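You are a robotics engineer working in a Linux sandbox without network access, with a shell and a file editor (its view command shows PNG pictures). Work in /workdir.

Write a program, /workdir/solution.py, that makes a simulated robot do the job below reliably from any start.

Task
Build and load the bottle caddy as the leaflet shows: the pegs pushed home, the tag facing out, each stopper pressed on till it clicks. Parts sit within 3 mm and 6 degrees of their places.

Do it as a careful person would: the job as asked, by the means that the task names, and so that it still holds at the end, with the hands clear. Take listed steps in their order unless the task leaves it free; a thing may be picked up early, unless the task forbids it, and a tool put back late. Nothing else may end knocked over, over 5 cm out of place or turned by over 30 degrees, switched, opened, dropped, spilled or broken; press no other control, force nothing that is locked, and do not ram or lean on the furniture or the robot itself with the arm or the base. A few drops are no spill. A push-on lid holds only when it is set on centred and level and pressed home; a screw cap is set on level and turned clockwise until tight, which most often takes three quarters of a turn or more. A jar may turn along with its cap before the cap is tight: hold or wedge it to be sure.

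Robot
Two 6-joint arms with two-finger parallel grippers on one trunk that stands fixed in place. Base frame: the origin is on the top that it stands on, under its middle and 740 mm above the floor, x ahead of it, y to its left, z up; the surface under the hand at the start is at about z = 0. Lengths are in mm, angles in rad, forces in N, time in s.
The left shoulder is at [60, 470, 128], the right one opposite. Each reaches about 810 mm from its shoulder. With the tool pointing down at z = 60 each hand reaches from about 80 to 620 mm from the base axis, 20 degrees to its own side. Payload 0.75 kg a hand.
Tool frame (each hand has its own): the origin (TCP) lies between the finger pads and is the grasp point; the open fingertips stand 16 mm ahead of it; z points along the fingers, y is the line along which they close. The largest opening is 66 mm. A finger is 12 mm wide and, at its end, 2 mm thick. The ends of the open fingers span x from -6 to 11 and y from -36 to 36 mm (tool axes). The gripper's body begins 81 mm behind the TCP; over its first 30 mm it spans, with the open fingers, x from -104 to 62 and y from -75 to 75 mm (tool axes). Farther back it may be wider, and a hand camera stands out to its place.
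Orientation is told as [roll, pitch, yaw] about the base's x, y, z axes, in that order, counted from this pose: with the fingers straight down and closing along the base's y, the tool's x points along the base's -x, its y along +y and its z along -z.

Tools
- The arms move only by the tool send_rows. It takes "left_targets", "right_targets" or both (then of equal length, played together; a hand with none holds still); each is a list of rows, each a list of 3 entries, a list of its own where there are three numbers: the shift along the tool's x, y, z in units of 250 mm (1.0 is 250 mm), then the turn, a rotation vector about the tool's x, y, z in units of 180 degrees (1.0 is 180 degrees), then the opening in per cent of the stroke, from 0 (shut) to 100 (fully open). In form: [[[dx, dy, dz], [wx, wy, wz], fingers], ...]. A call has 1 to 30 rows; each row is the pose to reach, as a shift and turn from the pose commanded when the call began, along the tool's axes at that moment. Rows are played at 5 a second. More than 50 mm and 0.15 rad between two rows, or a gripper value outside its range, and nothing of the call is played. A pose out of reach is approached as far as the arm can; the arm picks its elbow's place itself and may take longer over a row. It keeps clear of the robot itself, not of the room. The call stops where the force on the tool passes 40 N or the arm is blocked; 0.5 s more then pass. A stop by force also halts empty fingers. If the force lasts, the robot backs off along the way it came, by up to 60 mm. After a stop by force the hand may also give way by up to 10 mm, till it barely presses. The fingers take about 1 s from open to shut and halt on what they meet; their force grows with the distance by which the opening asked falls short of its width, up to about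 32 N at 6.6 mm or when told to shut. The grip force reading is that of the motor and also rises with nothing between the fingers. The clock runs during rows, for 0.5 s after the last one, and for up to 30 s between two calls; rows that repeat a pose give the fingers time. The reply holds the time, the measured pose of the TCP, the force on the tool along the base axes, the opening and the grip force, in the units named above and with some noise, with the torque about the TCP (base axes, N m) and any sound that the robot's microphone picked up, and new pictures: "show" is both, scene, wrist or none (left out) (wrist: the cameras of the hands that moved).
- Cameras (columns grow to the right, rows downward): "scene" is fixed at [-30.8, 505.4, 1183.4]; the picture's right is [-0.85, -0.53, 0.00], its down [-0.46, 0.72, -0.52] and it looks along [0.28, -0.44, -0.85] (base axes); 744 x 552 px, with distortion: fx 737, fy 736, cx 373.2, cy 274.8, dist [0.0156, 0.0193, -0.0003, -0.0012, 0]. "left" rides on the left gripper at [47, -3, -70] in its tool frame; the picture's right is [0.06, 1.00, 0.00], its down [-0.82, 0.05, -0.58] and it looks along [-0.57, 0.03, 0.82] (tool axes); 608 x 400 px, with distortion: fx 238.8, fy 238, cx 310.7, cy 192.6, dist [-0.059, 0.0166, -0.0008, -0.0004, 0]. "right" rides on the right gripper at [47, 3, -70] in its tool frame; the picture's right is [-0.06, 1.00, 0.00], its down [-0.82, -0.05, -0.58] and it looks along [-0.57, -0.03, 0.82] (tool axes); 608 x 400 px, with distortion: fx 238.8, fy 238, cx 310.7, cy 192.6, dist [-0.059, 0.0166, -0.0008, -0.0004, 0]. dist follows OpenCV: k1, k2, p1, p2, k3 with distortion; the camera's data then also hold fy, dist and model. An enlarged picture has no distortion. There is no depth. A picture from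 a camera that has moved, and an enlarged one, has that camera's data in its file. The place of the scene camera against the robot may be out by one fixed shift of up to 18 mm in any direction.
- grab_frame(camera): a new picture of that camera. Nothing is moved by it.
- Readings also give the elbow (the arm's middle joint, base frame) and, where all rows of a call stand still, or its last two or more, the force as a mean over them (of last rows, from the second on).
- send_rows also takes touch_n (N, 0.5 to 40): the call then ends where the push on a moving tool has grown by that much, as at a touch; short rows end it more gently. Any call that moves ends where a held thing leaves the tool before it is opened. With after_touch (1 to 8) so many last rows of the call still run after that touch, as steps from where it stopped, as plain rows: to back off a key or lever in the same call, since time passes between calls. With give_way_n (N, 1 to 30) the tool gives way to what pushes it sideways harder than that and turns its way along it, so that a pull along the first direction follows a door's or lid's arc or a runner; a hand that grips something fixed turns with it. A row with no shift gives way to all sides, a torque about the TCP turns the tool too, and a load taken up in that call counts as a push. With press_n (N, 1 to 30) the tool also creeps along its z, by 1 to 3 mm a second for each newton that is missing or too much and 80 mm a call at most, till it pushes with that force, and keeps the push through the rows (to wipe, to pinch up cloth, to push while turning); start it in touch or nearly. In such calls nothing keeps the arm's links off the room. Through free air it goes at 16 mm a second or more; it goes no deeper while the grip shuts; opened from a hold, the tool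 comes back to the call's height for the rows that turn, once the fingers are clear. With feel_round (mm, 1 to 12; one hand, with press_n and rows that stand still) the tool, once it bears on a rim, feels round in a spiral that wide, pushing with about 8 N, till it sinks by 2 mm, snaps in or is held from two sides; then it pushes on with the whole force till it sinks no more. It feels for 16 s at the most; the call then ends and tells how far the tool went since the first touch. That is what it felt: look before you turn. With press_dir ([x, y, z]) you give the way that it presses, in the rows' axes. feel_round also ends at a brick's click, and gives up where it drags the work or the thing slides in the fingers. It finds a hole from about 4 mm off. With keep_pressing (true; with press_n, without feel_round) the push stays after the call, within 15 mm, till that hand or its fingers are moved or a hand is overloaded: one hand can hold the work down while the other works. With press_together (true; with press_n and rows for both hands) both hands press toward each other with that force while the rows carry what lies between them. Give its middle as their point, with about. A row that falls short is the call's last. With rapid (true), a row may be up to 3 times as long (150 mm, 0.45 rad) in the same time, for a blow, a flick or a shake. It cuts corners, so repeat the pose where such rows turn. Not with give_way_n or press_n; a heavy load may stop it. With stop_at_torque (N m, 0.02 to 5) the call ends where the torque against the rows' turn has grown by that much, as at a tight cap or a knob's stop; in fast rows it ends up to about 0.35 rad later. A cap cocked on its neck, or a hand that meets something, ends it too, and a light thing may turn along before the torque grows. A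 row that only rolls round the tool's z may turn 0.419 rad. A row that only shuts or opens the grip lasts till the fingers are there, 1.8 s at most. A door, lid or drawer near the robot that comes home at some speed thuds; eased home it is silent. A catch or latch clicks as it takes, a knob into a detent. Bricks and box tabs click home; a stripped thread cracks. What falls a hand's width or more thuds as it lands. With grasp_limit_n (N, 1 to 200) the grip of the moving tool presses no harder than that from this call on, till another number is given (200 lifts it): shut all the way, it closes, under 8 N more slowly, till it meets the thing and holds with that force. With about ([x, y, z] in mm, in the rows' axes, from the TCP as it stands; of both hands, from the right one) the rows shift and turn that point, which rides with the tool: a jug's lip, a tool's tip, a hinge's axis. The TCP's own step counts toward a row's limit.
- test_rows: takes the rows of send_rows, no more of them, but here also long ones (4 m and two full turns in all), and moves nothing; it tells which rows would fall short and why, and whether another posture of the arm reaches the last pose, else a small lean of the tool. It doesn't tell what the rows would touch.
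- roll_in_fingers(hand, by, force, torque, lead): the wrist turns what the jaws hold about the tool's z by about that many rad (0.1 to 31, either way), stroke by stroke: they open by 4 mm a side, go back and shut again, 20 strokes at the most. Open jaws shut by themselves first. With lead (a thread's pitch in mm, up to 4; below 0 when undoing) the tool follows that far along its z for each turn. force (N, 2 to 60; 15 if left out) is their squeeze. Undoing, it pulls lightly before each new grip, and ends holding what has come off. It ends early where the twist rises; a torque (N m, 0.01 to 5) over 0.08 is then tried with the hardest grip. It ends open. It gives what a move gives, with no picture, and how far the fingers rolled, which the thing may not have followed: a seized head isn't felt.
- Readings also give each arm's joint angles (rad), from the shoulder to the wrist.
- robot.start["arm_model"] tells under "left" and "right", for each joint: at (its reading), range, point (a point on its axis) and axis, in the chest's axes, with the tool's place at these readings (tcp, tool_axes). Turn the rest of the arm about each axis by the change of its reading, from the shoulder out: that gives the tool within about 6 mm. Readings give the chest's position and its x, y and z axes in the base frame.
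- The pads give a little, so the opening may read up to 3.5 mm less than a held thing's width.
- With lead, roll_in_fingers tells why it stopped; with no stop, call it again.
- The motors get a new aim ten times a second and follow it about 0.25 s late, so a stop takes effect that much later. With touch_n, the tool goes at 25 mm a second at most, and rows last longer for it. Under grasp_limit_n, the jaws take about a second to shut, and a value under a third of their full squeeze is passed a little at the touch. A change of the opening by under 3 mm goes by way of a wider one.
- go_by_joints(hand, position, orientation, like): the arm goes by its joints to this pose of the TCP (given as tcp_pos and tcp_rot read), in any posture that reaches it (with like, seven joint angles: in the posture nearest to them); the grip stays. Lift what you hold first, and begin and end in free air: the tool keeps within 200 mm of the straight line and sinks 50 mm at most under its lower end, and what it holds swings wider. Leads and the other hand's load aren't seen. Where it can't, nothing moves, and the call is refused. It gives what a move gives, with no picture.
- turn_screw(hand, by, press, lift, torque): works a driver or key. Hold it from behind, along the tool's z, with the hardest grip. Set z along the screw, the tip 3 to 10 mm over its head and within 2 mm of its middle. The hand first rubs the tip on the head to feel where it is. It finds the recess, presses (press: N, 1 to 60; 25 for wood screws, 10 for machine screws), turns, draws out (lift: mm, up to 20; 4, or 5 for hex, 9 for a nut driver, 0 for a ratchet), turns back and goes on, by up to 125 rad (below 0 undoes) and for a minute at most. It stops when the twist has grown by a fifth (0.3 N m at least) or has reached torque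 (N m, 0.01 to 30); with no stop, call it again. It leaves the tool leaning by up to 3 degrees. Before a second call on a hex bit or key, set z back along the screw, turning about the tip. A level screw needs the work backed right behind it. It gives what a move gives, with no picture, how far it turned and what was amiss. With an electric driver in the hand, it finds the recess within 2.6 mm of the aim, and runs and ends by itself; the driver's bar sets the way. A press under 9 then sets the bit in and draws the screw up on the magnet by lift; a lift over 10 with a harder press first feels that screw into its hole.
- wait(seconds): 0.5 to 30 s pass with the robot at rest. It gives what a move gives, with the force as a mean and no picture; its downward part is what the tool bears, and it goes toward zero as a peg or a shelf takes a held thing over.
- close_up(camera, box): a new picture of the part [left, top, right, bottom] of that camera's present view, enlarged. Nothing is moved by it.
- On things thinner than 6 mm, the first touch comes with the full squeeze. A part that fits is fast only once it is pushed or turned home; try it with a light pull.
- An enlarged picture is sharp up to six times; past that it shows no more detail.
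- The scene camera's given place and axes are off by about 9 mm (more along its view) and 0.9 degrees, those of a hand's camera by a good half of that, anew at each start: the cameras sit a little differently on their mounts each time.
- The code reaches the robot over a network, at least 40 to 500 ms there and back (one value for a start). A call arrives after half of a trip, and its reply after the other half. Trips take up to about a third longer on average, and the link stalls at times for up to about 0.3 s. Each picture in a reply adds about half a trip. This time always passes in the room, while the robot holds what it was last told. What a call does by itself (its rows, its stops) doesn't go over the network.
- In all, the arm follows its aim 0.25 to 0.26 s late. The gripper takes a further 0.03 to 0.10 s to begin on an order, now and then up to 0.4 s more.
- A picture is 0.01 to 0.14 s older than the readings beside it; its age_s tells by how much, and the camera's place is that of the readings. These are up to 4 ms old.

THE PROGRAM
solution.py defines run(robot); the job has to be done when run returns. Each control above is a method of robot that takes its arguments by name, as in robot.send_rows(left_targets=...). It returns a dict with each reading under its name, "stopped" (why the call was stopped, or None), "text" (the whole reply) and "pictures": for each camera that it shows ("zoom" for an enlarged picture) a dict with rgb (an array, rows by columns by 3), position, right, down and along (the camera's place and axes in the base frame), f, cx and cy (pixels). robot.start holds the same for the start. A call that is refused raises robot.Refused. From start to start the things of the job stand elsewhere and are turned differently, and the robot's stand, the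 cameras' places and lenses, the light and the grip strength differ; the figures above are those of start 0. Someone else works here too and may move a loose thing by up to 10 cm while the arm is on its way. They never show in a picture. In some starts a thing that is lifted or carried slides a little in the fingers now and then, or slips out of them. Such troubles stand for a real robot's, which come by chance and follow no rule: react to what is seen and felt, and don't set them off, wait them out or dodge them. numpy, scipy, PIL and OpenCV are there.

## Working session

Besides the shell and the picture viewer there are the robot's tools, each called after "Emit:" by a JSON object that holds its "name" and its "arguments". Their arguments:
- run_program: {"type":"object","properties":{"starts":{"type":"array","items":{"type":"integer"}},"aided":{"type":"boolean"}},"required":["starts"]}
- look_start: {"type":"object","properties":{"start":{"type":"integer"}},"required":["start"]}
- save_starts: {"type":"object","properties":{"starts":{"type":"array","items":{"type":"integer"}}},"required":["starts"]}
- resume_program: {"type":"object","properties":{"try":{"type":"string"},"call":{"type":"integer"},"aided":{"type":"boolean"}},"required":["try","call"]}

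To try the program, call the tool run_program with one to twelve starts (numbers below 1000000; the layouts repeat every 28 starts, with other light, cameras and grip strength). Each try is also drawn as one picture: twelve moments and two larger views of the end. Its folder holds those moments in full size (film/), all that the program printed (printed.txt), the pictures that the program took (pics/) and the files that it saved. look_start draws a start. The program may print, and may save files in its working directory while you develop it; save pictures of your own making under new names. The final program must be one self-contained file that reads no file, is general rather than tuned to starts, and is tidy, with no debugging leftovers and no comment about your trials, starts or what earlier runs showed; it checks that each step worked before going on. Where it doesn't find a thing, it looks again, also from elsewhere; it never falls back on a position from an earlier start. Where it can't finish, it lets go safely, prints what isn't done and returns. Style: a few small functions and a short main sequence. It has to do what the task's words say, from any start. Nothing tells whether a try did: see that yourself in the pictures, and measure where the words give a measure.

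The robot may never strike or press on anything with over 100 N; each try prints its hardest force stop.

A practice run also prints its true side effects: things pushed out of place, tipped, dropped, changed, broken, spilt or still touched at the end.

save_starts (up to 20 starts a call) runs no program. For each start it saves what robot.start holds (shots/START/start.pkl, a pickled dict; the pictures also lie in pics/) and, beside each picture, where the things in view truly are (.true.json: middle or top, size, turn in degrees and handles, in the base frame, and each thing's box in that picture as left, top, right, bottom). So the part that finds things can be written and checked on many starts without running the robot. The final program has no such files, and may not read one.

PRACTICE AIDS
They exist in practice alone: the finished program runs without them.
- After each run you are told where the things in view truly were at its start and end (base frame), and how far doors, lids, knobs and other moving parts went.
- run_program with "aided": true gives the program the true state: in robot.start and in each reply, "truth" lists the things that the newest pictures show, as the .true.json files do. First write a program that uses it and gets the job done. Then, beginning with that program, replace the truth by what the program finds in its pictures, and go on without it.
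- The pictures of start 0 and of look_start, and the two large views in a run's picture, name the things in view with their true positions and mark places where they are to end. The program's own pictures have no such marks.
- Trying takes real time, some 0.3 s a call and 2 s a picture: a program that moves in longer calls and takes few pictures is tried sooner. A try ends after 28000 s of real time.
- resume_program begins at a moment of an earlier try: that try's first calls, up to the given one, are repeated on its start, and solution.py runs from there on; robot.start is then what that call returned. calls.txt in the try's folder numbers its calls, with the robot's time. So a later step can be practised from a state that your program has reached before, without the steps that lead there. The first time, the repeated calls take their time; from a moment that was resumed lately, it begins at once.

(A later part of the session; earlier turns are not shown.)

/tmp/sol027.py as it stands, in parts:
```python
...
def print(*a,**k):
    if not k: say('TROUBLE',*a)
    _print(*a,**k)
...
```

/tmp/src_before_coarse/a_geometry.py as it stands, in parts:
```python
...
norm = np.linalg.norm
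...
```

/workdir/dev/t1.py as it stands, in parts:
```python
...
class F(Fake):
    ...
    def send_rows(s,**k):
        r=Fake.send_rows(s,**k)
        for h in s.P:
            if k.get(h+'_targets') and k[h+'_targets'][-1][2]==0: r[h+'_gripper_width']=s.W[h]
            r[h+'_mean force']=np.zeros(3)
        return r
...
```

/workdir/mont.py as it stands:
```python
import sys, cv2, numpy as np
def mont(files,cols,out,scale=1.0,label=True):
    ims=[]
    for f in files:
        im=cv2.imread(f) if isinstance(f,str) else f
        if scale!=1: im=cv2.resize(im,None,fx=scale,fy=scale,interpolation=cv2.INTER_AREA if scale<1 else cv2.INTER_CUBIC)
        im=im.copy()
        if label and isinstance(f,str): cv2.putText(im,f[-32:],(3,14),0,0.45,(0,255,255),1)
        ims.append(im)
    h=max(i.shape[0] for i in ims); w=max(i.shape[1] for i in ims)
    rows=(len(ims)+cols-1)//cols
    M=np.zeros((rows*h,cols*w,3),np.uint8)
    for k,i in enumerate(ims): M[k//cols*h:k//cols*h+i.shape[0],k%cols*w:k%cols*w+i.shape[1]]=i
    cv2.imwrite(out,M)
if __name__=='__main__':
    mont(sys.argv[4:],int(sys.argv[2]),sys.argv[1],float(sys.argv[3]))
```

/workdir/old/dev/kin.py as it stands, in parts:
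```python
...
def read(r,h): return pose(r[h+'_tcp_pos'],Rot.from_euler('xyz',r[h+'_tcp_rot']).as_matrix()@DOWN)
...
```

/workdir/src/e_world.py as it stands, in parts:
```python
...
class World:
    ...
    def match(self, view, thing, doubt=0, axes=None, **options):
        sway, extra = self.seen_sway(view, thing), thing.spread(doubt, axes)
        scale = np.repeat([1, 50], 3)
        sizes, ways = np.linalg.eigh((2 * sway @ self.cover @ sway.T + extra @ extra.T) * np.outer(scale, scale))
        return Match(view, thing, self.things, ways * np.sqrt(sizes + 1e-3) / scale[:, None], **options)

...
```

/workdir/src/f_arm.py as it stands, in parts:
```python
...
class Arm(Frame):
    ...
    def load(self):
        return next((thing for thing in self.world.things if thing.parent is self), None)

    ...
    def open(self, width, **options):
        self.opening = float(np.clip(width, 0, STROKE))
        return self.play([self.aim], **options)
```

```bash
cd /workdir; cat > solution.py <<'EOF'
def run(robot):
    print(robot.start["text"])
    print(robot.test_rows(left_targets=[[[0,0,0],[0,0,0],0]])["text"])
EOF
python3 - <<'EOF'
import pickle,numpy as np
np.set_printoptions(precision=3,suppress=True,linewidth=200)
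f=open('/workdir/runs/030_start258/touch.pkl','rb')
try:
    while 1:
        r=pickle.load(f)
        if 220<r[0]<270: print(r)
except EOFError: pass
EOF
```

```text
(224, 'left', array([-0.525,  0.389,  1.591, -0.571,  1.131, -1.398]), array([-0.513,  0.396,  1.606, -0.564,  1.136, -1.395]), array([-0.   , -0.021, -0.015, -0.005,  0.001,  0.   ]), None)
(227, 'left', array([-0.486,  0.384,  1.587, -0.565,  1.151, -1.374]), array([-0.485,  0.396,  1.601, -0.562,  1.149, -1.374]), array([-0.   , -0.021, -0.015, -0.005,  0.001,  0.   ]), None)
(232, 'left', array([-0.532,  0.39 ,  1.573, -0.571,  1.149, -1.408]), array([-0.526,  0.414,  1.585, -0.567,  1.15 , -1.406]), array([-0.   , -0.017, -0.013, -0.003,  0.003, -0.001]), None)
(258, 'left', array([-0.584,  0.398,  1.556, -0.531,  1.12 , -1.48 ]), array([-0.46 ,  0.414,  1.563, -0.478,  1.109, -1.479]), array([-0.   , -0.017, -0.013, -0.003,  0.003, -0.001]), [1.59, -0.98, -1.78])
```

Emit:
{"name": "resume_program", "arguments": {"try": "030_start258", "call": 256}}

```text
start 258: the program ran to its end; ended at 520 s after 1 calls; force stops 0; side effects: caddy is still touched; caddy peg0 is still touched; picture: runs/031_start258/film.png
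truly, at the start (base frame, mm): bottle caddy middle [384.0, 53.0, 43.0], turned 81.0 degrees; cross divider middle [333.0, 267.0, 41.0], turned 3.0 degrees; handle board middle [388.0, 270.0, 92.0], turned -87.0 degrees; chalk tag middle [284.0, 264.0, 39.0], turned -87.0 degrees; locking peg middle [311.0, 461.0, 9.0], turned -170.0 degrees; locking peg middle [498.0, 242.0, 9.0], turned 175.0 degrees; small brown bottle middle [151.0, -56.0, 89.0], turned -10.0 degrees; small brown bottle middle [316.0, -259.0, 89.0], turned 48.0 degrees; small green bottle middle [381.0, -129.0, 89.0], turned -95.0 degrees; small green bottle middle [476.0, -119.0, 89.0], turned -89.0 degrees; yellow stopper middle [158.0, -226.0, 14.0], turned -5.0 degrees; yellow stopper middle [401.0, -199.0, 14.0], turned 179.0 degrees; white stopper middle [146.0, -343.0, 14.0], turned 148.0 degrees; white stopper middle [307.0, -172.0, 14.0], turned 46.0 degrees; slotted board stand middle [338.0, 267.0, 15.0], turned -87.0 degrees; stopper block middle [338.0, -365.0, 8.0], turned -90.0 degrees
truly, at the end (base frame, mm): bottle caddy middle [354.0, 56.0, 43.0], turned 57.0 degrees; cross divider middle [351.0, 59.0, 41.0], turned 57.0 degrees; handle board middle [351.0, 58.0, 92.0], turned -123.0 degrees; chalk tag middle [283.0, 264.0, 39.0], turned -87.0 degrees; locking peg middle [391.0, 121.0, 68.0], turned -119.0 degrees; locking peg middle [309.0, -3.0, 68.0], turned 55.0 degrees; small brown bottle middle [151.0, -56.0, 89.0], turned -10.0 degrees; small brown bottle middle [316.0, -259.0, 89.0], turned 48.0 degrees; small green bottle middle [381.0, -129.0, 89.0], turned -95.0 degrees; small green bottle middle [476.0, -119.0, 89.0], turned -89.0 degrees; yellow stopper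 middle [158.0, -226.0, 14.0], turned -5.0 degrees; yellow stopper middle [401.0, -199.0, 14.0], turned 179.0 degrees; white stopper middle [146.0, -343.0, 14.0], turned 148.0 degrees; white stopper middle [307.0, -172.0, 14.0], turned 46.0 degrees; slotted board stand middle [338.0, 267.0, 15.0], turned -87.0 degrees; leaflet middle [647.0, 42.0, 133.0], turned -90.0 degrees
time_s: 518.6
left_tcp_pos: [401.2, 137.1, 80.6]
left_tcp_rot: [-0.031, 0.478, 1.112]
left_wrist_force: [11.4, 16.8, -1.7]
left_mean force: [10.41, 17.28, -3.01]
left_moment: [-0.04, -0.01, -0.06]
left_gripper_width: 16.8
left_grasp_force: 30.8
left_joint angles: [0.583, 0.417, 0.0, 1.567, 0.527, 1.119, 1.475]
left_elbow: [207.1, 373.1, 378.2]
right_tcp_pos: [293.6, -10.7, 93.8]
right_tcp_rot: [0.051, -1.077, 1.487]
right_wrist_force: [-18.7, -25.8, 7.7]
right_mean force: [-18.25, -26.11, 7.42]
right_moment: [0.17, 0.21, 0.14]
right_gripper_width: 2.2
right_grasp_force: 0.0
right_joint angles: [0.89, 0.309, 0.0, 2.026, 1.827, 0.588, -2.199]
right_elbow: [153.1, -354.8, 395.9]
left joints allow a turn about the tool's z of: [4.538, -1.571]
right joints allow a turn about the tool's z of: [5.236, -0.873]
chest position: [0.0, 0.1, 128.1]
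chest axes: [[1.0, 0.0, 0.0], [0.0, 1.0, 0.0], [0.0, 0.0, 1.0]]
every row is in reach
```

Emit:
{"name": "resume_program", "arguments": {"try": "030_start258", "call": 257}}

```text
start 258: the program ran to its end; ended at 522 s after 1 calls; force stops 0; side effects: caddy peg0 is still touched; picture: runs/032_start258/film.png
truly, at the start (base frame, mm): bottle caddy middle [384.0, 53.0, 43.0], turned 81.0 degrees; cross divider middle [333.0, 267.0, 41.0], turned 3.0 degrees; handle board middle [388.0, 270.0, 92.0], turned -87.0 degrees; chalk tag middle [284.0, 264.0, 39.0], turned -87.0 degrees; locking peg middle [311.0, 461.0, 9.0], turned -170.0 degrees; locking peg middle [498.0, 242.0, 9.0], turned 175.0 degrees; small brown bottle middle [151.0, -56.0, 89.0], turned -10.0 degrees; small brown bottle middle [316.0, -259.0, 89.0], turned 48.0 degrees; small green bottle middle [381.0, -129.0, 89.0], turned -95.0 degrees; small green bottle middle [476.0, -119.0, 89.0], turned -89.0 degrees; yellow stopper middle [158.0, -226.0, 14.0], turned -5.0 degrees; yellow stopper middle [401.0, -199.0, 14.0], turned 179.0 degrees; white stopper middle [146.0, -343.0, 14.0], turned 148.0 degrees; white stopper middle [307.0, -172.0, 14.0], turned 46.0 degrees; slotted board stand middle [338.0, 267.0, 15.0], turned -87.0 degrees; stopper block middle [338.0, -365.0, 8.0], turned -90.0 degrees
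truly, at the end (base frame, mm): bottle caddy middle [359.0, 57.0, 43.0], turned 55.0 degrees; cross divider middle [356.0, 59.0, 41.0], turned 55.0 degrees; handle board middle [356.0, 59.0, 92.0], turned -125.0 degrees; chalk tag middle [283.0, 264.0, 39.0], turned -87.0 degrees; locking peg middle [435.0, 169.0, 66.0], turned -112.0 degrees; locking peg middle [312.0, -2.0, 68.0], turned 53.0 degrees; small brown bottle middle [151.0, -56.0, 89.0], turned -10.0 degrees; small brown bottle middle [316.0, -259.0, 89.0], turned 48.0 degrees; small green bottle middle [381.0, -129.0, 89.0], turned -95.0 degrees; small green bottle middle [476.0, -119.0, 89.0], turned -89.0 degrees; yellow stopper middle [158.0, -226.0, 14.0], turned -5.0 degrees; white stopper middle [146.0, -343.0, 14.0], turned 148.0 degrees; slotted board stand middle [338.0, 267.0, 15.0], turned -87.0 degrees; leaflet middle [647.0, 42.0, 133.0], turned -90.0 degrees; stopper block middle [338.0, -365.0, 8.0], turned -90.0 degrees
time_s: 521.3
left_tcp_pos: [443.5, 187.8, 78.5]
left_tcp_rot: [-0.047, 0.433, 1.211]
left_wrist_force: [-1.7, 0.6, -2.6]
left_mean force: [-2.37, 1.31, -3.32]
left_moment: [-0.08, 0.17, -0.04]
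left_gripper_width: 16.8
left_grasp_force: 30.8
left_joint angles: [0.461, 0.415, 0.0, 1.562, 0.478, 1.114, 1.477]
left_elbow: [217.1, 392.1, 378.2]
right_tcp_pos: [277.1, -8.8, 89.5]
right_tcp_rot: [0.06, -1.059, 1.527]
right_wrist_force: [5.0, 6.4, -6.8]
right_mean force: [5.22, 6.21, -6.55]
right_moment: [0.06, 0.08, -0.07]
right_gripper_width: 4.4
right_grasp_force: 0.0
right_joint angles: [0.915, 0.305, 0.0, 2.035, 1.785, 0.597, -2.175]
right_elbow: [150.1, -352.8, 395.9]
left joints allow a turn about the tool's z of: [4.538, -1.571]
right joints allow a turn about the tool's z of: [5.236, -0.873]
chest position: [0.0, 0.1, 128.1]
chest axes: [[1.0, 0.0, 0.0], [0.0, 1.0, 0.0], [0.0, 0.0, 1.0]]
every row is in reach
```

```bash
cd /workdir; python3 - <<'EOF'
import glob,re,numpy as np
for f in sorted(glob.glob('/workdir/runs/0[23]*/log.txt')):
    prev=None
    for l in open(f):
        m=re.match(r'c(\d+) P \[.*?\] rel \[(.*?)\]',l)
        if m:
            v=np.array(m[2].split(),float); n=int(m[1])
            if prev and prev[0]==n-1 and np.linalg.norm(v[:3]-prev[1][:3])>14: print(f[14:-8],n,prev[1][:3],v[:3])
            prev=(n,v)
EOF
```

```text
030_start258 257 [ 0.2  1.9 -8.7] [  2.6  16.3 -73.5]
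```

```bash
cd /workdir; cat > solution.py <<'EOF'
def run(robot):
    z=[[[0,0,0],[0,0,0],0]]*2
    for k in range(2):
        r=robot.send_rows(left_targets=z,right_targets=[[[0,0,0],[0,0,0],6]]*2)
        print([l for l in r["text"].split("\n") if not l.startswith(("chest","left j","right j")) and not any(w in l for w in ("elbow","moment","grasp","rot","wrist","joint a"))])
EOF
```

```text
(no output)
```

Emit:
{"name": "resume_program", "arguments": {"try": "030_start258", "call": 256}}

```text
start 258: the program ran to its end; ended at 522 s after 2 calls; force stops 0; side effects: caddy is still touched; caddy peg0 is still touched; picture: runs/033_start258/film.png
truly, at the start (base frame, mm): bottle caddy middle [384.0, 53.0, 43.0], turned 81.0 degrees; cross divider middle [333.0, 267.0, 41.0], turned 3.0 degrees; handle board middle [388.0, 270.0, 92.0], turned -87.0 degrees; chalk tag middle [284.0, 264.0, 39.0], turned -87.0 degrees; locking peg middle [311.0, 461.0, 9.0], turned -170.0 degrees; locking peg middle [498.0, 242.0, 9.0], turned 175.0 degrees; small brown bottle middle [151.0, -56.0, 89.0], turned -10.0 degrees; small brown bottle middle [316.0, -259.0, 89.0], turned 48.0 degrees; small green bottle middle [381.0, -129.0, 89.0], turned -95.0 degrees; small green bottle middle [476.0, -119.0, 89.0], turned -89.0 degrees; yellow stopper middle [158.0, -226.0, 14.0], turned -5.0 degrees; yellow stopper middle [401.0, -199.0, 14.0], turned 179.0 degrees; white stopper middle [146.0, -343.0, 14.0], turned 148.0 degrees; white stopper middle [307.0, -172.0, 14.0], turned 46.0 degrees; slotted board stand middle [338.0, 267.0, 15.0], turned -87.0 degrees; stopper block middle [338.0, -365.0, 8.0], turned -90.0 degrees
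truly, at the end (base frame, mm): bottle caddy middle [354.0, 56.0, 43.0], turned 57.0 degrees; cross divider middle [351.0, 59.0, 41.0], turned 57.0 degrees; handle board middle [351.0, 58.0, 92.0], turned -123.0 degrees; chalk tag middle [283.0, 264.0, 39.0], turned -87.0 degrees; locking peg middle [391.0, 121.0, 69.0], turned -119.0 degrees; locking peg middle [309.0, -3.0, 68.0], turned 54.0 degrees; small brown bottle middle [151.0, -56.0, 89.0], turned -10.0 degrees; small brown bottle middle [316.0, -259.0, 89.0], turned 48.0 degrees; small green bottle middle [381.0, -129.0, 89.0], turned -95.0 degrees; small green bottle middle [476.0, -119.0, 89.0], turned -89.0 degrees; yellow stopper middle [158.0, -226.0, 14.0], turned -5.0 degrees; white stopper middle [146.0, -343.0, 14.0], turned 148.0 degrees; slotted board stand middle [338.0, 267.0, 15.0], turned -87.0 degrees; leaflet middle [647.0, 42.0, 133.0], turned -90.0 degrees; stopper block middle [338.0, -365.0, 8.0], turned -90.0 degrees
['time_s: 520.3', 'left_tcp_pos: [401.9, 138.4, 80.1]', 'left_mean force: [-3.71, 2.24, -1.15]', 'left_gripper_width: 16.8', 'right_tcp_pos: [292.8, -10.2, 93.8]', 'right_mean force: [-1.33, -1.12, 0.46]', 'right_gripper_width: 4.2']
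['time_s: 521.5', 'left_tcp_pos: [402.0, 138.4, 80.1]', 'left_mean force: [-2.79, 1.99, -1.2]', 'left_gripper_width: 16.8', 'right_tcp_pos: [292.8, -10.2, 93.8]', 'right_mean force: [-1.13, -1.18, 0.16]', 'right_gripper_width: 4.4']
```

Emit:
{"name": "resume_program", "arguments": {"try": "030_start258", "call": 255}}

```text
start 258: the program ran to its end; ended at 520 s after 2 calls; force stops 0; side effects: caddy is still touched; caddy peg0 is still touched; picture: runs/034_start258/film.png
truly, at the start (base frame, mm): bottle caddy middle [384.0, 53.0, 43.0], turned 81.0 degrees; cross divider middle [333.0, 267.0, 41.0], turned 3.0 degrees; handle board middle [388.0, 270.0, 92.0], turned -87.0 degrees; chalk tag middle [284.0, 264.0, 39.0], turned -87.0 degrees; locking peg middle [311.0, 461.0, 9.0], turned -170.0 degrees; locking peg middle [498.0, 242.0, 9.0], turned 175.0 degrees; small brown bottle middle [151.0, -56.0, 89.0], turned -10.0 degrees; small brown bottle middle [316.0, -259.0, 89.0], turned 48.0 degrees; small green bottle middle [381.0, -129.0, 89.0], turned -95.0 degrees; small green bottle middle [476.0, -119.0, 89.0], turned -89.0 degrees; yellow stopper middle [158.0, -226.0, 14.0], turned -5.0 degrees; yellow stopper middle [401.0, -199.0, 14.0], turned 179.0 degrees; white stopper middle [146.0, -343.0, 14.0], turned 148.0 degrees; white stopper middle [307.0, -172.0, 14.0], turned 46.0 degrees; slotted board stand middle [338.0, 267.0, 15.0], turned -87.0 degrees; stopper block middle [338.0, -365.0, 8.0], turned -90.0 degrees
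truly, at the end (base frame, mm): bottle caddy middle [354.0, 55.0, 43.0], turned 57.0 degrees; cross divider middle [350.0, 57.0, 41.0], turned 57.0 degrees; handle board middle [351.0, 57.0, 92.0], turned -123.0 degrees; chalk tag middle [283.0, 264.0, 39.0], turned -87.0 degrees; locking peg middle [390.0, 120.0, 69.0], turned -118.0 degrees; locking peg middle [309.0, -5.0, 68.0], turned 55.0 degrees; small brown bottle middle [151.0, -56.0, 89.0], turned -10.0 degrees; small brown bottle middle [316.0, -259.0, 89.0], turned 48.0 degrees; small green bottle middle [381.0, -129.0, 89.0], turned -95.0 degrees; small green bottle middle [476.0, -119.0, 89.0], turned -89.0 degrees; yellow stopper middle [158.0, -226.0, 14.0], turned -5.0 degrees; yellow stopper middle [401.0, -199.0, 14.0], turned 179.0 degrees; white stopper middle [146.0, -343.0, 14.0], turned 148.0 degrees; white stopper middle [307.0, -172.0, 14.0], turned 46.0 degrees; slotted board stand middle [338.0, 267.0, 15.0], turned -87.0 degrees; leaflet middle [647.0, 42.0, 133.0], turned -90.0 degrees
['time_s: 518.4', 'left_tcp_pos: [401.1, 137.1, 80.6]', 'left_mean force: [14.1, 12.2, 0.0]', 'left_gripper_width: 16.8', 'right_tcp_pos: [293.7, -11.8, 93.7]', 'right_mean force: [-16.66, -22.84, 7.55]', 'right_gripper_width: 2.6']
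['time_s: 519.6', 'left_tcp_pos: [401.2, 137.2, 80.6]', 'left_mean force: [13.82, 12.34, -0.1]', 'left_gripper_width: 16.8', 'right_tcp_pos: [293.7, -11.6, 93.7]', 'right_mean force: [-16.54, -22.14, 6.99]', 'right_gripper_width: 2.6']
```

```bash
cd /workdir; python3 - <<'EOF'
import glob,re,numpy as np
np.set_printoptions(precision=1,suppress=True)
N=0;H=[]
for f in sorted(glob.glob('/workdir/runs/0[23]*/log.txt')):
    L=[]; st=''
    for l in open(f):
        if l.startswith('=='): st=l.split()[2]
        m=re.match(r'c(\d+) P \[(.*?)\] (rel )?\[(.*?)\](.*)',l)
        if m: L.append((int(m[1]),np.array(m[2].split(),float),np.array(m[4].split(),float)[:3],bool(m[3]),st,m[5]))
    for i,(n,F,p,r,st,e) in enumerate(L):
        if np.linalg.norm(F)>30:
            nx=[x for x in L if x[0]==n+1]; k=[x[0] for x in L[:i]].count(n)
            if len(nx)>k: print(f[14:-8],st,n,'%.0f'%np.linalg.norm(F),'->','%.0f'%np.linalg.norm(nx[k][1]),'moved %.1f'%np.linalg.norm(nx[k][2]-p),e.strip()[:40])
EOF
```

```text
024_start165 stopper 626 30 -> 2 moved 0.8 
025_start176 stopper 590 32 -> 2 moved 0.6 
026_start196 peg 192 32 -> 5 moved 0.3 
027_start228 peg 348 31 -> 6 moved 2.0 
027_start228 peg 386 30 -> 36 moved 0.8 
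027_start228 peg 387 36 -> 4 moved 2.1 
027_start228 peg 424 30 -> 35 moved 0.3 
027_start228 peg 425 35 -> 8 moved 0.9 EXTRA stopped in row 3 (right hand): the
027_start229 peg 161 33 -> 35 moved 1.8 
027_start229 peg 162 35 -> 5 moved 0.5 
028_start199 peg 272 34 -> 38 moved 1.1 
028_start199 peg 273 38 -> 6 moved 1.7 EXTRA stopped in row 3 (right hand): the
028_start241 peg 296 33 -> 33 moved 0.3 
028_start241 peg 296 34 -> 34 moved 0.2 
028_start241 peg 297 33 -> 36 moved 0.5 
028_start241 peg 297 34 -> 36 moved 0.5 
028_start241 peg 298 36 -> 10 moved 2.5 EXTRA stopped in row 3 (left hand): the 
028_start241 peg 298 36 -> 6 moved 4.5 EXTRA stopped in row 3 (left hand): the 
029_start250 peg 231 30 -> 2 moved 0.6 
029_start260 peg 258 31 -> 2 moved 0.8 
030_start258 peg 256 32 -> 10 moved 17.5 
```

```bash
cd /workdir; sed -n '/^== 7 bottle/,/^== 8 /p' runs/030_start258/log.txt | cut -c1-140 | head -48; echo; grep -n -B8 -A22 "left the tool" runs/030_start257/log.txt | cut -c1-150 | head -50; echo; grep -n -B14 -A8 "EXTRA" runs/030_start264/log.txt | grep -v snap | cut -c1-200 | head -40
```

```text
== 7 bottle 534 cpu 115
TAKE right brown bottle [ 316. -260. 89.] c535
o123 c539 bottle 0.85 /200 s0.7 [ 0.5 0.2 0.4 -0. -0. 0. ]  
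o124 c541 bottle 0.79 0.78 0.79 /200 s0.8 [ 0.1 -0. -0.4 -0.1 0. -0. ]  
settle 1.2 in 3
c547 F [3. 2. 2.] 
o125 c549 bottle 0.83 /189 s0.3 [ 0.7 0. 0.1 0.1 -0.1 0. ]  rel [-321.5 4.7 15. 0.4 0.4 -11.5]
PUT_DOWN right brown bottle [217. -16. 0.] 1.0
o126 c554 bottle 0.95 /206 s0.6 [-1.1 -0.2 0.4 0.1 0.4 -0. ]  rel [-123.9 177.8 22. -0.7 2.2 -7.6]
c556 F [0. 0. 3.] rel [-108.6 161.2 -7.4 -0.1 -0.4 -10.6]
LET_GO brown bottle tool y in caddy [0.2 1. ] [-108.6 161.2 -7.4]
c557 F [ 0. -2. 2.] rel [-108.2 161.2 -7.7 -0.1 -0.5 -10.6]
TAKE left brown bottle [217. -16. 89.] c559
o127 c563 bottle 0.95 /60 s3.1 [ 3.2 -1.8 2.7 0.1 0.8 -0. ]  
o128 c565 bottle 0.91 /140 s1.5 [-1. -0.6 0.1 -0.2 0. -0.2]  
settle 0.6 in 1
c569 F [-0. 2. 1.] 
o129 c571 bottle 0.87 /129 s0.6 [ 0.8 -0.5 1. -0.2 -0.5 0. ]  rel [-108.1 168. 11.1 0.7 -0.7 -10.9]
o130 c574 caddy 0.00 0.00 /0 s0.0 [0. 0. 0. 0. 0. 0.] NOT SEEN 
o131 c577 caddy 0.09 0.34 /289 s4.7 [ 34.8 -17.1 -4.8 -0.3 0.4 10.8] NOT SEEN 
o131 c577 bottle 0.77 0.79 0.78 /178 s1.4 [-11.2 -1.1 -1.9 -0.1 4.1 -0.7]  rel [ 64.4 -75.5 92.3 -4.5 -2.1 5.7]
o132 c578 caddy 0.00 0.00 /0 s0.0 [0. 0. 0. 0. 0. 0.] NOT SEEN 
o132 c578 bottle 0.83 /111 s2.3 [-2.6 1.6 -0.3 0.6 1. -0.3]  rel [ 63. -75.9 91.5 -4.7 -1.4 5.4]
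TROUBLE bottle: the brown bottle isn't seen at the caddy
o133 c582 caddy 0.00 0.00 /9 s0.0 [-0. -0. 0. -0. 0. 0.] NOT SEEN 
o134 c584 caddy 0.12 0.26 /219 s2.6 [ 35.8 -12.9 -0.8 -0. 0.1 -1. ] NOT SEEN 
o134 c584 bottle 0.79 0.80 0.81 /155 s0.9 [-0.8 0.1 -0.8 0.1 1.2 -0.3]  rel [ 70.6 -66.8 95.3 -0.8 -2.8 6.5]
o135 c585 caddy 0.00 0.00 /9 s0.6 [ 1.9 0. -0.1 0. -0. 1.2] NOT SEEN 
o135 c585 bottle 0.91 /123 s0.7 [ 0.1 -0.3 0.2 -0.2 0.2 0. ]  rel [ 71.9 -66.8 95. -1. -2.9 6.6]
TROUBLE bottle: the brown bottle isn't seen at the caddy
SET_ASIDE
PUT_DOWN left brown bottle [242. -47. 0.] 0.9999999999999999
o136 c589 bottle 0.74 0.75 0.75 /203 s0.5 [ 2.1 -0.1 0.3 0.3 -0.7 -0. ]  rel [-78.6 76. 18.5 -1. -3. -12.2]
c591 F [ 1. -4. 6.] rel [-136.3 129.4 -6.9 -0.2 0.3 11. ]
LET_GO brown bottle tool y in caddy [ 0.7 -0.7] [-136.3 129.4 -6.9]
c592 F [0. 0. 1.] rel [-135.4 129.6 -9.9 -0.1 0.3 11.4]
o137 c597 caddy 0.07 0.11 0.17 /408 s2.9 [ 7.2 -22.3 1.8 -0.7 0.2 12.8] NOT SEEN 
LOOK_FOR caddy [380. 89. 43.] c597
LOOK not found caddy [380. 89. 43.] 0.24 2
o138 c602 caddy 0.91 /418 s1.3 [ 5.4 2.2 -0.4 -0. -0.4 0.2]  
o138 c602 handle 0.94 /151 s1.1 [ 0.2 -0.4 -0.3 -0. -0.3 -0.1]  
o138 c602 divider 0.83 /30 s0.6 [-0.2 -0.3 -0. -0. -0. 0.1]  
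o138 c602 tag 1.00 /32 s2.4 [ 1.4 0.6 -0.6 -0. 0.2 0.1]  
o138 c602 bottle 0.78 /87 s2.1 [ 0.7 0.2 0.8 -0.1 0.1 -0. ]  at [-1. 1.2]
o138 c602 bottle 0.63 /115 s1.2 [-0.7 -0.1 0.5 0.1 0.2 0. ]  at [-1.1 0.3]
o138 c602 peg 0.76 /79 s1.5 [ 0.1 -1.1 0. -0. -0. 0.1]  
o138 c602 peg 1.00 /47 s0.6 [-0.2 -0.2 -0.3 -0. 0. 0. ]  
o139 c602 caddy 0.86 /387 s1.8 [ 1.4 0.3 -1. 0.2 0. -0.2]  

308-RESULT brown bottle [ 0.8 0.8 0. 0. 0. -0.8] [] TRUE bottle tilt 0 yaw 155.0 z [8.0, 186.0]
309-== 7 bottle 359 cpu 99
310-TAKE right brown bottle [ 211. -196. 90.] c360
311-o85 c364 bottle 0.81 /165 s1.1 [ 0.3 -1.3 0.1 -0.2 -0.2 0.1]  
312-o86 c366 bottle 0.79 0.81 0.79 /178 s2.2 [ 0.1 0.3 0.8 0.2 0.4 -0.2]  
313-settle 0.2 in 0
314-c369 F [1. 4. 7.] 
315-o87 c371 bottle 0.45 0.85 /113 s3.4 [ 2.5 1.1 -18. 0.3 -0.2 -0. ]  rel [187.2 6.5 -0.7 0.4 0.2 -13.7]
316:KEYS {'stopped in row 25 (right hand)': 'the held thing left the tool; the commanded pose is now the measured one', 'heard': 'thud'}
317:c372 F [ 7. 14. 10.] rel [ 76.7 62. 167.4 0.5 -0.1 -10.3] EXTRA heard: thud EXTRA stopped in row 25 (right hand): the held thing left the tool; th
318:TROUBLE bottle: the right arm was held up on its way: stopped in row 25 (right hand): the held thing left the tool; the commanded pose is now the 
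319-LOOK_FOR brown bottle [ 286. -105. 89.] c376
320-LOOK not found brown bottle [ 286. -105. 89.] 0.17 2
321-o88 c380 bottle 0.92 /131 s1.5 [ 1. 0.6 -0.6 0.3 -0.4 0. ]  
322-o89 c380 bottle 0.91 /129 s1.9 [ 0.5 2.2 -0.4 0.1 -0. -0. ]  
323-o90 c380 bottle 0.82 /17 s0.4 [ 0.6 -0.3 0. 0. -0.1 0. ]  
324-found brown bottle [ 281. -110. 89.] 0.66 3
325-TAKE right brown bottle [ 281. -110. 89.] c381
326-o91 c384 bottle 0.75 0.78 0.79 /178 s1.1 [ 1. 0.2 -0.2 0.3 -0.2 -0.1]  
327-o92 c386 bottle 0.74 0.76 0.76 /180 s1.6 [-0.1 -0.2 0.4 -0.3 0.1 -0.2]  
328-settle 0.5 in 0
329-c389 F [-0. 2. 6.] 
330-o93 c391 bottle 0.82 /143 s0.6 [-0.3 -0.1 0.1 0.4 0. 0. ]  rel [87.1 55.9 13.1 -0.4 -0.9 10. ]
331-o94 c393 caddy 0.90 /60 s0.5 [-0.1 -0.8 0. -0.1 0. 0.1]  
332-o95 c396 caddy 0.90 /292 s1.0 [-0.9 -1.2 0. -0.2 -0.1 -0.2]  
333-o95 c396 bottle 0.76 0.78 0.79 /189 s1.5 [ 2.3 -1.8 -3.4 -2.9 -1.6 0.5]  rel [ -0.7 27.5 109.2 -0.6 0.5 0.2]
334-settle 0.4 in 3
335-o96 c401 caddy 0.92 /308 s0.9 [ 0.2 -0.6 -0.2 -0.1 -0.1 -0. ]  
336-o96 c401 bottle 0.81 /194 s1.7 [-0.1 0.1 -0.4 -0.7 0.2 -0.1]  rel [-0.5 0.4 90.4 0.6 0.1 -0.5]
337-settle 0.9 in 1
338-o97 c404 caddy 0.93 /304 s0.8 [ 0.1 -0.3 -0.4 -0.1 -0. 0. ]  
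339-o97 c404 bottle 0.85 /197 s0.8 [-0.4 0.6 -0.9 -0.1 0.1 0. ]  rel [-0.7 -0.6 84.5 -0.1 0.2 -0.2]
340-settle 0.7 in 0

352-o102 c426 caddy 0.89 /295 s0.8 [ 0.2 0.3 -0. 0.2 -0.1 0. ]  
353-o102 c426 bottle 0.83 /157 s0.6 [ 0. -0.2 -0.7 0. 0.2 0. ]  rel [ 0.5 0. 88.8 -0.4 -0.2 0.1]
354-settle 1.0 in 1
355-o103 c429 caddy 0.88 /283 s0.7 [-0.4 -0. -0.3 0.1 0. 0. ]  
356-o103 c429 bottle 0.87 /158 s0.9 [-0.3 0.5 -1.2 0.3 0.2 -0. ]  rel [ 0.5 0.7 83.5 0.2 0.1 -0.2]
357-settle 1.0 in 3
358-o104 c434 caddy 0.90 /274 s0.4 [ 0. 0. -0.3 0. 0. 0. ]  
359-o104 c434 bottle 0.68 0.70 0.61 /119 s0.8 [ 3. -1.7 -0.6 -0.6 -1.5 -0. ]  rel [ 0.9 -0.2 35.6 -0.7 0.1 0.1]
360-o105 c435 caddy 0.92 /246 s1.6 [ 1.5 0.5 0. 0.1 -0.1 -0.3]  
361-o105 c435 bottle 0.77 0.75 0.75 /133 s3.4 [ 1.8 0.6 -0.7 0. -0.8 0. ]  rel [ 1.5 0.3 36.2 0. -0.4 0.3]
362-settle 0.6 in 1
363-o106 c438 caddy 0.90 /311 s0.4 [-0. -0.1 0.3 0. -0. 0.1]  
364-o106 c438 bottle 0.59 0.61 0.73 /33 s1.4 [-11. 6.6 12.6 2.4 4.1 0. ]  rel [-11.5 -6.7 19.7 -2.5 3.9 -0.1]
365-KEYS {'stops so far': '1, the hardest at 40 N', 'stopped in row 1 (right hand)': 'the force on the tool passed its limit at 40 N (the readings are from after the stop); the commanded pose is now t
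366:c442 F [-4. -8. -6.] rel [-3.7 3.3 8.2 0.2 2.1 -0.3] EXTRA stopped in row 1 (right hand): the force on the tool passed its limit at 40 N (the readings are from after the stop); the commanded pose 
367-settle 5.3 in 6
368-LET_GO brown bottle tool y in caddy [1. 0.] [-4.8 2.8 8. ]
369-c446 F [1. 2. 4.] rel [ 6.7 -6.3 -7.3 -0.4 -0.1 2.1]
370-o107 c447 caddy 0.92 /266 s0.4 [ 0. -0.2 0.2 -0. -0. -0. ]  
371-o107 c447 bottle 0.00 /0 s0.0 [0. 0. 0. 0. 0. 0.] NOT SEEN at [-4.8 2.8]
372-o108 c454 caddy 0.96 /48 s0.9 [-0.5 0.9 0.5 0.1 0. -0.1]  
373-o108 c454 bottle 0.87 /134 s3.8 [ 3.8 -6.3 0.7 0.1 -0. -0. ]  at [3. 3.]
374-RESULT brown bottle [ 4.1 -1.1 0.1 0.1 -0. 0.4] [] TRUE bottle tilt 0 yaw 40.0 z [8.0, 186.0]
```

```bash
cd /workdir; rm -f v/a.png; d=runs/030_start258; python3 mont.py v/a.png 2 0.8 $d/o_129.png $d/o_131.png $d/o_134.png $d/o_137.png; sed -n '569,578p' $d/calls.txt; sed -n '/^== 7 bottle/,/^== 8 /p' runs/030_start258/log.txt | grep found
```

```text
569 1065.8 s send_rows
570 1067.5 s send_rows
571 1067.9 s close_up
572 1081.4 s send_rows
573 1084.9 s send_rows
574 1085.1 s close_up
575 1089.2 s send_rows
576 1090.6 s send_rows
577 1090.9 s close_up
578 1092.3 s close_up
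LOOK not found caddy [380. 89. 43.] 0.24 2
found caddy [400. 123. 43.] 0.47 3
```

View /workdir/v/a.png

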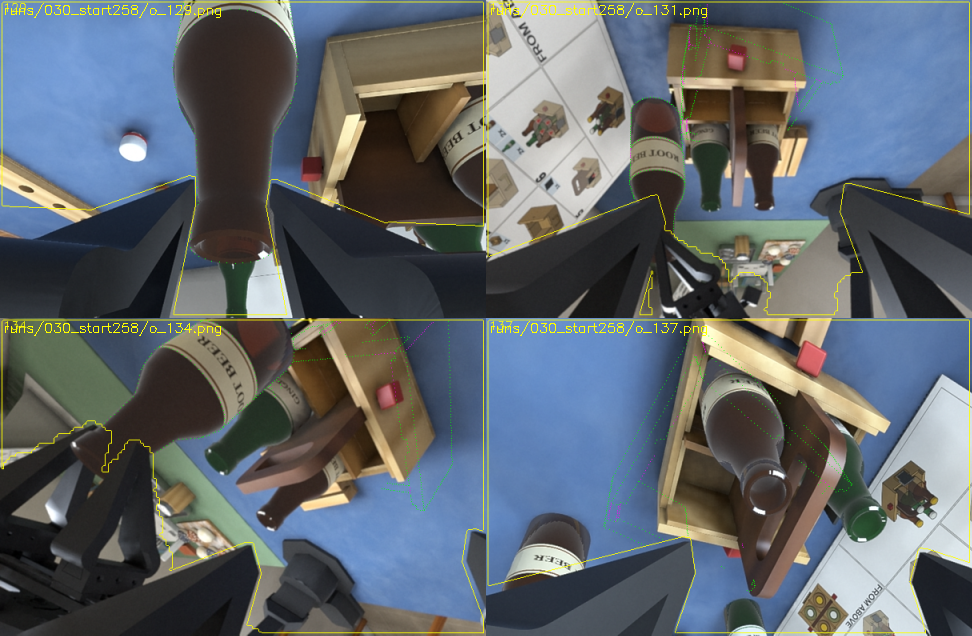

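```bash
cd /workdir; python3 - <<'EOF'
import pickle,glob,numpy as np,re
np.set_printoptions(precision=3,suppress=True,linewidth=200)
A=[]
for p in sorted(glob.glob('/workdir/runs/0[23]*/touch.pkl')):
    f=open(p,'rb'); S=[]
    try:
        while 1: S.append(pickle.load(f))
    except EOFError: pass
    s=np.array([r[4] for r in S]); d=abs(s-[0,-.015,-.011,0,0,0])
    if d.max()>0.03: k=d.max(1).argmax(); print(p[14:-10],S[k][:2],s[k],(d.max(1)>0.03).sum(),len(S))
    else: A.append(s)
A=np.concatenate(A); print(A.min(0),A.max(0))
# slips seen at the lift, and wide matches
print('wide')
for p in sorted(glob.glob('/workdir/runs/0[23]*/log.txt')):
    if p[14:17]<'025': continue
    L=open(p).read().split('\n')
    for i,l in enumerate(L):
        m=re.match(r'o\d+ c(\d+) (\w+) ([\d. ]+) /(\d+) s([\d.]+) \[(.*?)\] +rel',l)
        if m and 'NOT' not in l:
            d=np.array(m[6].split(),float)
            if np.linalg.norm(d[:3])>9.5 and len(m[3].split())>1: print(p[14:-8],l[:95].split(' rel')[0],'LIFT' if ' F ' in L[i-1] and 'rel' not in L[i-1] else '')
EOF
```

```text
020_start118 (638, 'left') [ 0.001 -0.002 -0.049  0.001  0.02   0.001] 1 88
024_start147 (233, 'right') [ 0.008 -0.033  0.034  0.013 -0.015 -0.017] 8 50
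029_start249 (319, 'left') [ 0.002 -0.023 -0.002  0.008 -0.004  0.034] 1 106
030_start258 (810, 'left') [-0.123  0.044 -0.197 -0.061  0.097  0.017] 69 112
030_start264 (446, 'right') [ 0.008  0.012  0.023  0.007 -0.003 -0.014] 1 71
[-0.023 -0.036 -0.029 -0.019 -0.019 -0.025] [0.012 0.014 0.015 0.02  0.019 0.021]
wide
025_start163 o3 c35 divider 0.69 0.82 0.81 /45 s1.8 [ -7.7 1.6 -13.4 1.5 7.6 0.1]  LIFT
025_start163 o5 c42 divider 0.63 0.99 /207 s2.4 [-1.4 1.5 -9.9 0. -0.7 -0.3]  
025_start163 o7 c55 divider 0.85 0.96 /228 s1.5 [-8. 0.2 -6.2 -1. 6.8 0.6]  
025_start163 o36 c172 peg 0.19 0.81 0.95 /20 s2.4 [ -8. -2.8 -8.9 -2.1 11.3 -14.7]  
025_start163 o84 c370 bottle 0.40 0.84 /158 s3.0 [ 1.2 -0.3 -15.9 0.3 -0.2 -0. ]  LIFT
025_start170 o102 c403 bottle 0.68 0.85 0.85 /33 s1.2 [ 8.1 6. -5. 3.2 -2.5 1. ]  
025_start171 o88 c338 bottle 0.52 0.53 0.76 /41 s0.6 [-5.9 -7.6 3.6 -2.5 1.7 0.1]  
025_start171 o116 c448 bottle 0.70 0.78 0.80 /104 s0.9 [-6.3 -6.4 -3.9 -2.3 2. -0.6]  
025_start173 o83 c340 bottle 0.58 0.97 /64 s2.3 [ 0.8 -12.3 1.1 -4.1 -0. 1.6]  
025_start174 o122 c511 bottle 0.56 0.72 0.38 /32 s0.9 [ -6.2 -10.6 1.6 -3.4 1.8 -0. ]  
025_start176 o76 c294 bottle 0.72 0.80 0.80 /71 s0.6 [ 0.4 10.4 0.3 3.9 -0.1 -0.1]  
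025_start176 o77 c296 bottle 0.70 0.80 0.76 /128 s1.8 [-7.3 7.1 -0.7 2.9 2.8 1.6]  
026_start196 o85 c372 tag 0.59 0.96 /130 s2.6 [ -0.6 -1.2 -11.5 0.3 2.5 -0.3]  
026_start206 o104 c443 bottle 0.64 0.79 0.79 /33 s2.2 [ 1. 3.2 -9.6 2.1 -0. 0.4]  
026_start210 o15 c89 handle 0.70 0.78 0.69 /89 s3.3 [11.2 0.4 15.1 -0.2 -3.6 -0.2]  LIFT
026_start215 o117 c514 bottle 0.66 0.65 0.67 /81 s1.2 [ -5.7 -10.5 10.1 -3.8 2.2 0.7]  
026_start216 o104 c439 bottle 0.71 0.68 0.73 /115 s1.6 [ 3.6 11. -3.8 4. -2.1 -1.8]  
026_start216 o165 c667 stopper 0.69 0.80 0.89 /76 s2.3 [ -2.8 -11. -2.1 -0.4 1.3 0.5]  
026_start217 o76 c323 bottle 0.67 0.69 0.74 /115 s1.2 [ 2.5 -9.2 -1.8 -3.5 -1. 2. ]  
027_start225 o143 c571 stopper 0.79 0.88 0.90 /101 s3.3 [-35.1 -20. -18.3 1.5 -4.9 -0.3]  
027_start230 o3 c34 divider 0.78 0.73 0.87 /71 s1.2 [-10.5 -1.2 -6.9 -1.4 -4. -0.3]  LIFT
027_start233 o112 c501 bottle 0.59 0.89 /176 s1.3 [ -3.9 -20.6 -0.4 -7.2 1.3 -0.5]  
027_start235 o95 c375 bottle 0.75 0.76 0.77 /150 s1.4 [ 2.9 -10.2 0.3 -4.3 -1. 0.8]  
029_start242 o75 c317 bottle 0.51 0.89 /160 s2.7 [ 0.4 -2.1 -14.2 0.1 0.2 0. ]  LIFT
029_start244 o85 c364 bottle 0.76 0.81 0.81 /155 s1.3 [ 0.1 9.5 -2.6 3.7 0.2 -0.8]  
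029_start244 o97 c410 bottle 0.71 0.71 0.79 /34 s1.1 [ -1.1 -6.9 -12.4 -3.1 -0.2 0.5]  
029_start246 o82 c323 bottle 0.76 0.82 0.56 /44 s1.6 [ 9.8 -13.3 -1.6 -4.4 -2.8 0.1]  
029_start250 o115 c470 bottle 0.78 0.75 0.78 /105 s1.2 [-7.6 6.9 -3.9 2.2 2.5 -0.6]  
029_start251 o146 c575 stopper 0.78 0.77 0.81 /68 s1.7 [-0.9 17.4 8.8 -9. -0.4 -0.2]  
030_start254 o76 c342 bottle 0.32 0.89 /85 s3.0 [ 2. 2.4 -15. 0.9 -2.1 0.2]  LIFT
030_start254 o97 c430 bottle 0.56 0.69 0.57 /35 s2.0 [ 5.6 -12.3 2.4 -5.3 -3.5 1.2]  
030_start257 o66 c283 bottle 0.73 0.85 0.67 /40 s2.2 [ 0.4 16.8 -2.4 5.3 -0.1 0.9]  
030_start257 o87 c371 bottle 0.45 0.85 /113 s3.4 [ 2.5 1.1 -18. 0.3 -0.2 -0. ]  LIFT
030_start258 o114 c505 bottle 0.73 0.75 0.75 /173 s0.7 [ 9.2 -4.6 -0.4 -1.3 -4.2 -0.4]  
030_start258 o131 c577 bottle 0.77 0.79 0.78 /178 s1.4 [-11.2 -1.1 -1.9 -0.1 4.1 -0.7]  
030_start262 o58 c271 tag 0.25 0.97 /61 s2.3 [ 19.5 -1.8 -3.2 -1.1 -14.2 0.5]  
030_start264 o106 c438 bottle 0.59 0.61 0.73 /33 s1.4 [-11. 6.6 12.6 2.4 4.1 0. ]  
```

```bash
cd /workdir; for s in 253 263; do grep -B7 -A9 "no free way" runs/030_start$s/log.txt | grep -v settle | cut -c1-130; echo; done | head -60; grep -c "no free way" runs/02[4-9]*/log.txt | grep -v ":0"; cat runs/02[5-9]*/log.txt runs/030*/log.txt | grep TROUBLE | sed 's/left\|right arm/X/; s/green\|brown\|white\|yellow//' | cut -c1-80 | sort | uniq -c | sort -rn | head -24
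```

```text
== 6 bottle 369 cpu 110
TAKE right green bottle [ 400. -446. 89.] c370
o88 c374 bottle 0.75 0.75 0.73 /106 s1.1 [-0.7 1.8 0.4 0.3 0.2 -0.1]  
o89 c376 bottle 0.78 0.76 0.75 /118 s1.0 [-0.6 -0.4 0.2 -0.2 0.2 -0. ]  
c379 F [2. 1. 6.] 
o90 c381 bottle 0.69 0.69 0.70 /108 s0.2 [ 0. -0.9 0.7 -0.9 0.4 -0.1]  rel [-383.1 378.2 15.4 0.3 -1.2 12.9]
TROUBLE bottle: the right arm finds no free way
TROUBLE bottle: the right arm finds no free way
SET_ASIDE
PUT_DOWN right green bottle [93. 74. 0.] 1.0
o91 c387 bottle 0.93 /184 s0.6 [ 0. 1. 0.4 0. -0.1 -0.1]  rel [122.7 45.1 30.3 -0.1 -0.5 -9.9]
c389 F [ 0. -11. -1.] rel [117.1 43.2 -6.5 -0.1 0.1 -10.5]
LET_GO green bottle tool y in caddy [ 1. -0.2] [117.1 43.2 -6.5]
c390 F [ 0. -5. -1.] rel [116.4 43.8 -6.6 0. 0.2 -10.6]
o92 c393 caddy 0.88 /331 s1.4 [-0. -0.9 -0.5 -0. 0.2 0.2]  
TAKE left green bottle [93. 74. 89.] c394
o93 c398 bottle 0.84 /204 s0.8 [ 0.4 0.5 0.6 0.1 0.3 -0. ]  

c391 F [0. 0. 0.] rel [ -14.9 -186.2 -8.4 0.2 0.1 0.7]
TAKE left brown bottle [139. 77. 89.] c393
o93 c397 bottle 0.87 /191 s1.0 [-0.4 0. 0.9 0.2 0.2 0. ]  
o94 c399 bottle 0.84 /188 s0.8 [ 0.2 0.2 0.4 0. -0.1 0. ]  
c402 F [-0. -1. 7.] 
o95 c404 bottle 0.89 /177 s0.4 [-1.2 1.2 0.3 0.4 0.4 -0. ]  rel [ -18.9 -187. 13.6 -0.7 0.4 1.2]
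TROUBLE bottle: the left arm finds no free way
o96 c408 caddy 0.97 /38 s0.6 [-0.2 0.6 0.3 0.1 0. 0. ]  
o97 c411 caddy 0.89 /279 s0.6 [ 0.4 -0.1 -0.3 0. 0.1 -0.1]  
o97 c411 bottle 0.85 /192 s1.4 [-0.9 -0.4 0.9 -0.2 -0.3 0. ]  rel [ -3.2 28.9 100.3 -0.8 1.2 0.1]
o98 c415 caddy 0.95 /291 s0.5 [-0.2 -0.2 -0.5 0. 0. 0. ]  
o98 c415 bottle 0.87 /182 s1.1 [-0.7 -0.3 1.1 -0. -0.2 0.1]  rel [-0.4 -0.5 90.2 -0.1 0.3 0.2]
o99 c418 caddy 0.93 /291 s0.7 [-0.4 -0.2 -0.4 0. 0. 0. ]  
o99 c418 bottle 0.88 /192 s0.6 [-0.3 -0.6 0.5 -0. 0. -0. ]  rel [ 0.2 0. 84.2 -0.1 -0.1 0.2]

     24 TROUBLE peg: the peg doesn't sit right
     15 TROUBLE bottle: the  bottle doesn't sit right
     11 TROUBLE stopper: the  stopper was not where it had been
     10 TROUBLE final the fingers missed the peg
      9 TROUBLE peg: the peg was not where it had been
      8 TROUBLE stopper: no hand can bring the part to its place
      8 TROUBLE final no grip
      5 TROUBLE peg: the peg isn't seen at the caddy
      4 TROUBLE peg: no hand can grip the peg to set it right
      3 TROUBLE peg: the X arm can't reach there
      3 TROUBLE Stopped, as enough. Not done: peg, tag, bottle, bottle, bottle, bottle, 
      2 TROUBLE divider: the divider has slipped out
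      2 TROUBLE bottle: the X finds no free way
      2 TROUBLE bottle: the  bottle isn't seen at the caddy
      1 TROUBLE stopper: the  stopper isn't seen in its place
      1 TROUBLE peg: the robot refused a move: row 1 steps farther than a row can; nothi
      1 TROUBLE peg: the peg isn't seen in its place
      1 TROUBLE peg: the peg doesn't find its hole
      1 TROUBLE handle: the handle was not where it had been
      1 TROUBLE handle: the handle has slipped out
      1 TROUBLE bottle: the caddy was not where it had been
      1 TROUBLE bottle: the X was held up on its way: stopped in row 25 (right hand): th
      1 TROUBLE bottle: the X arm finds no free way
      1 TROUBLE bottle: the  bottle was not where it had been
```

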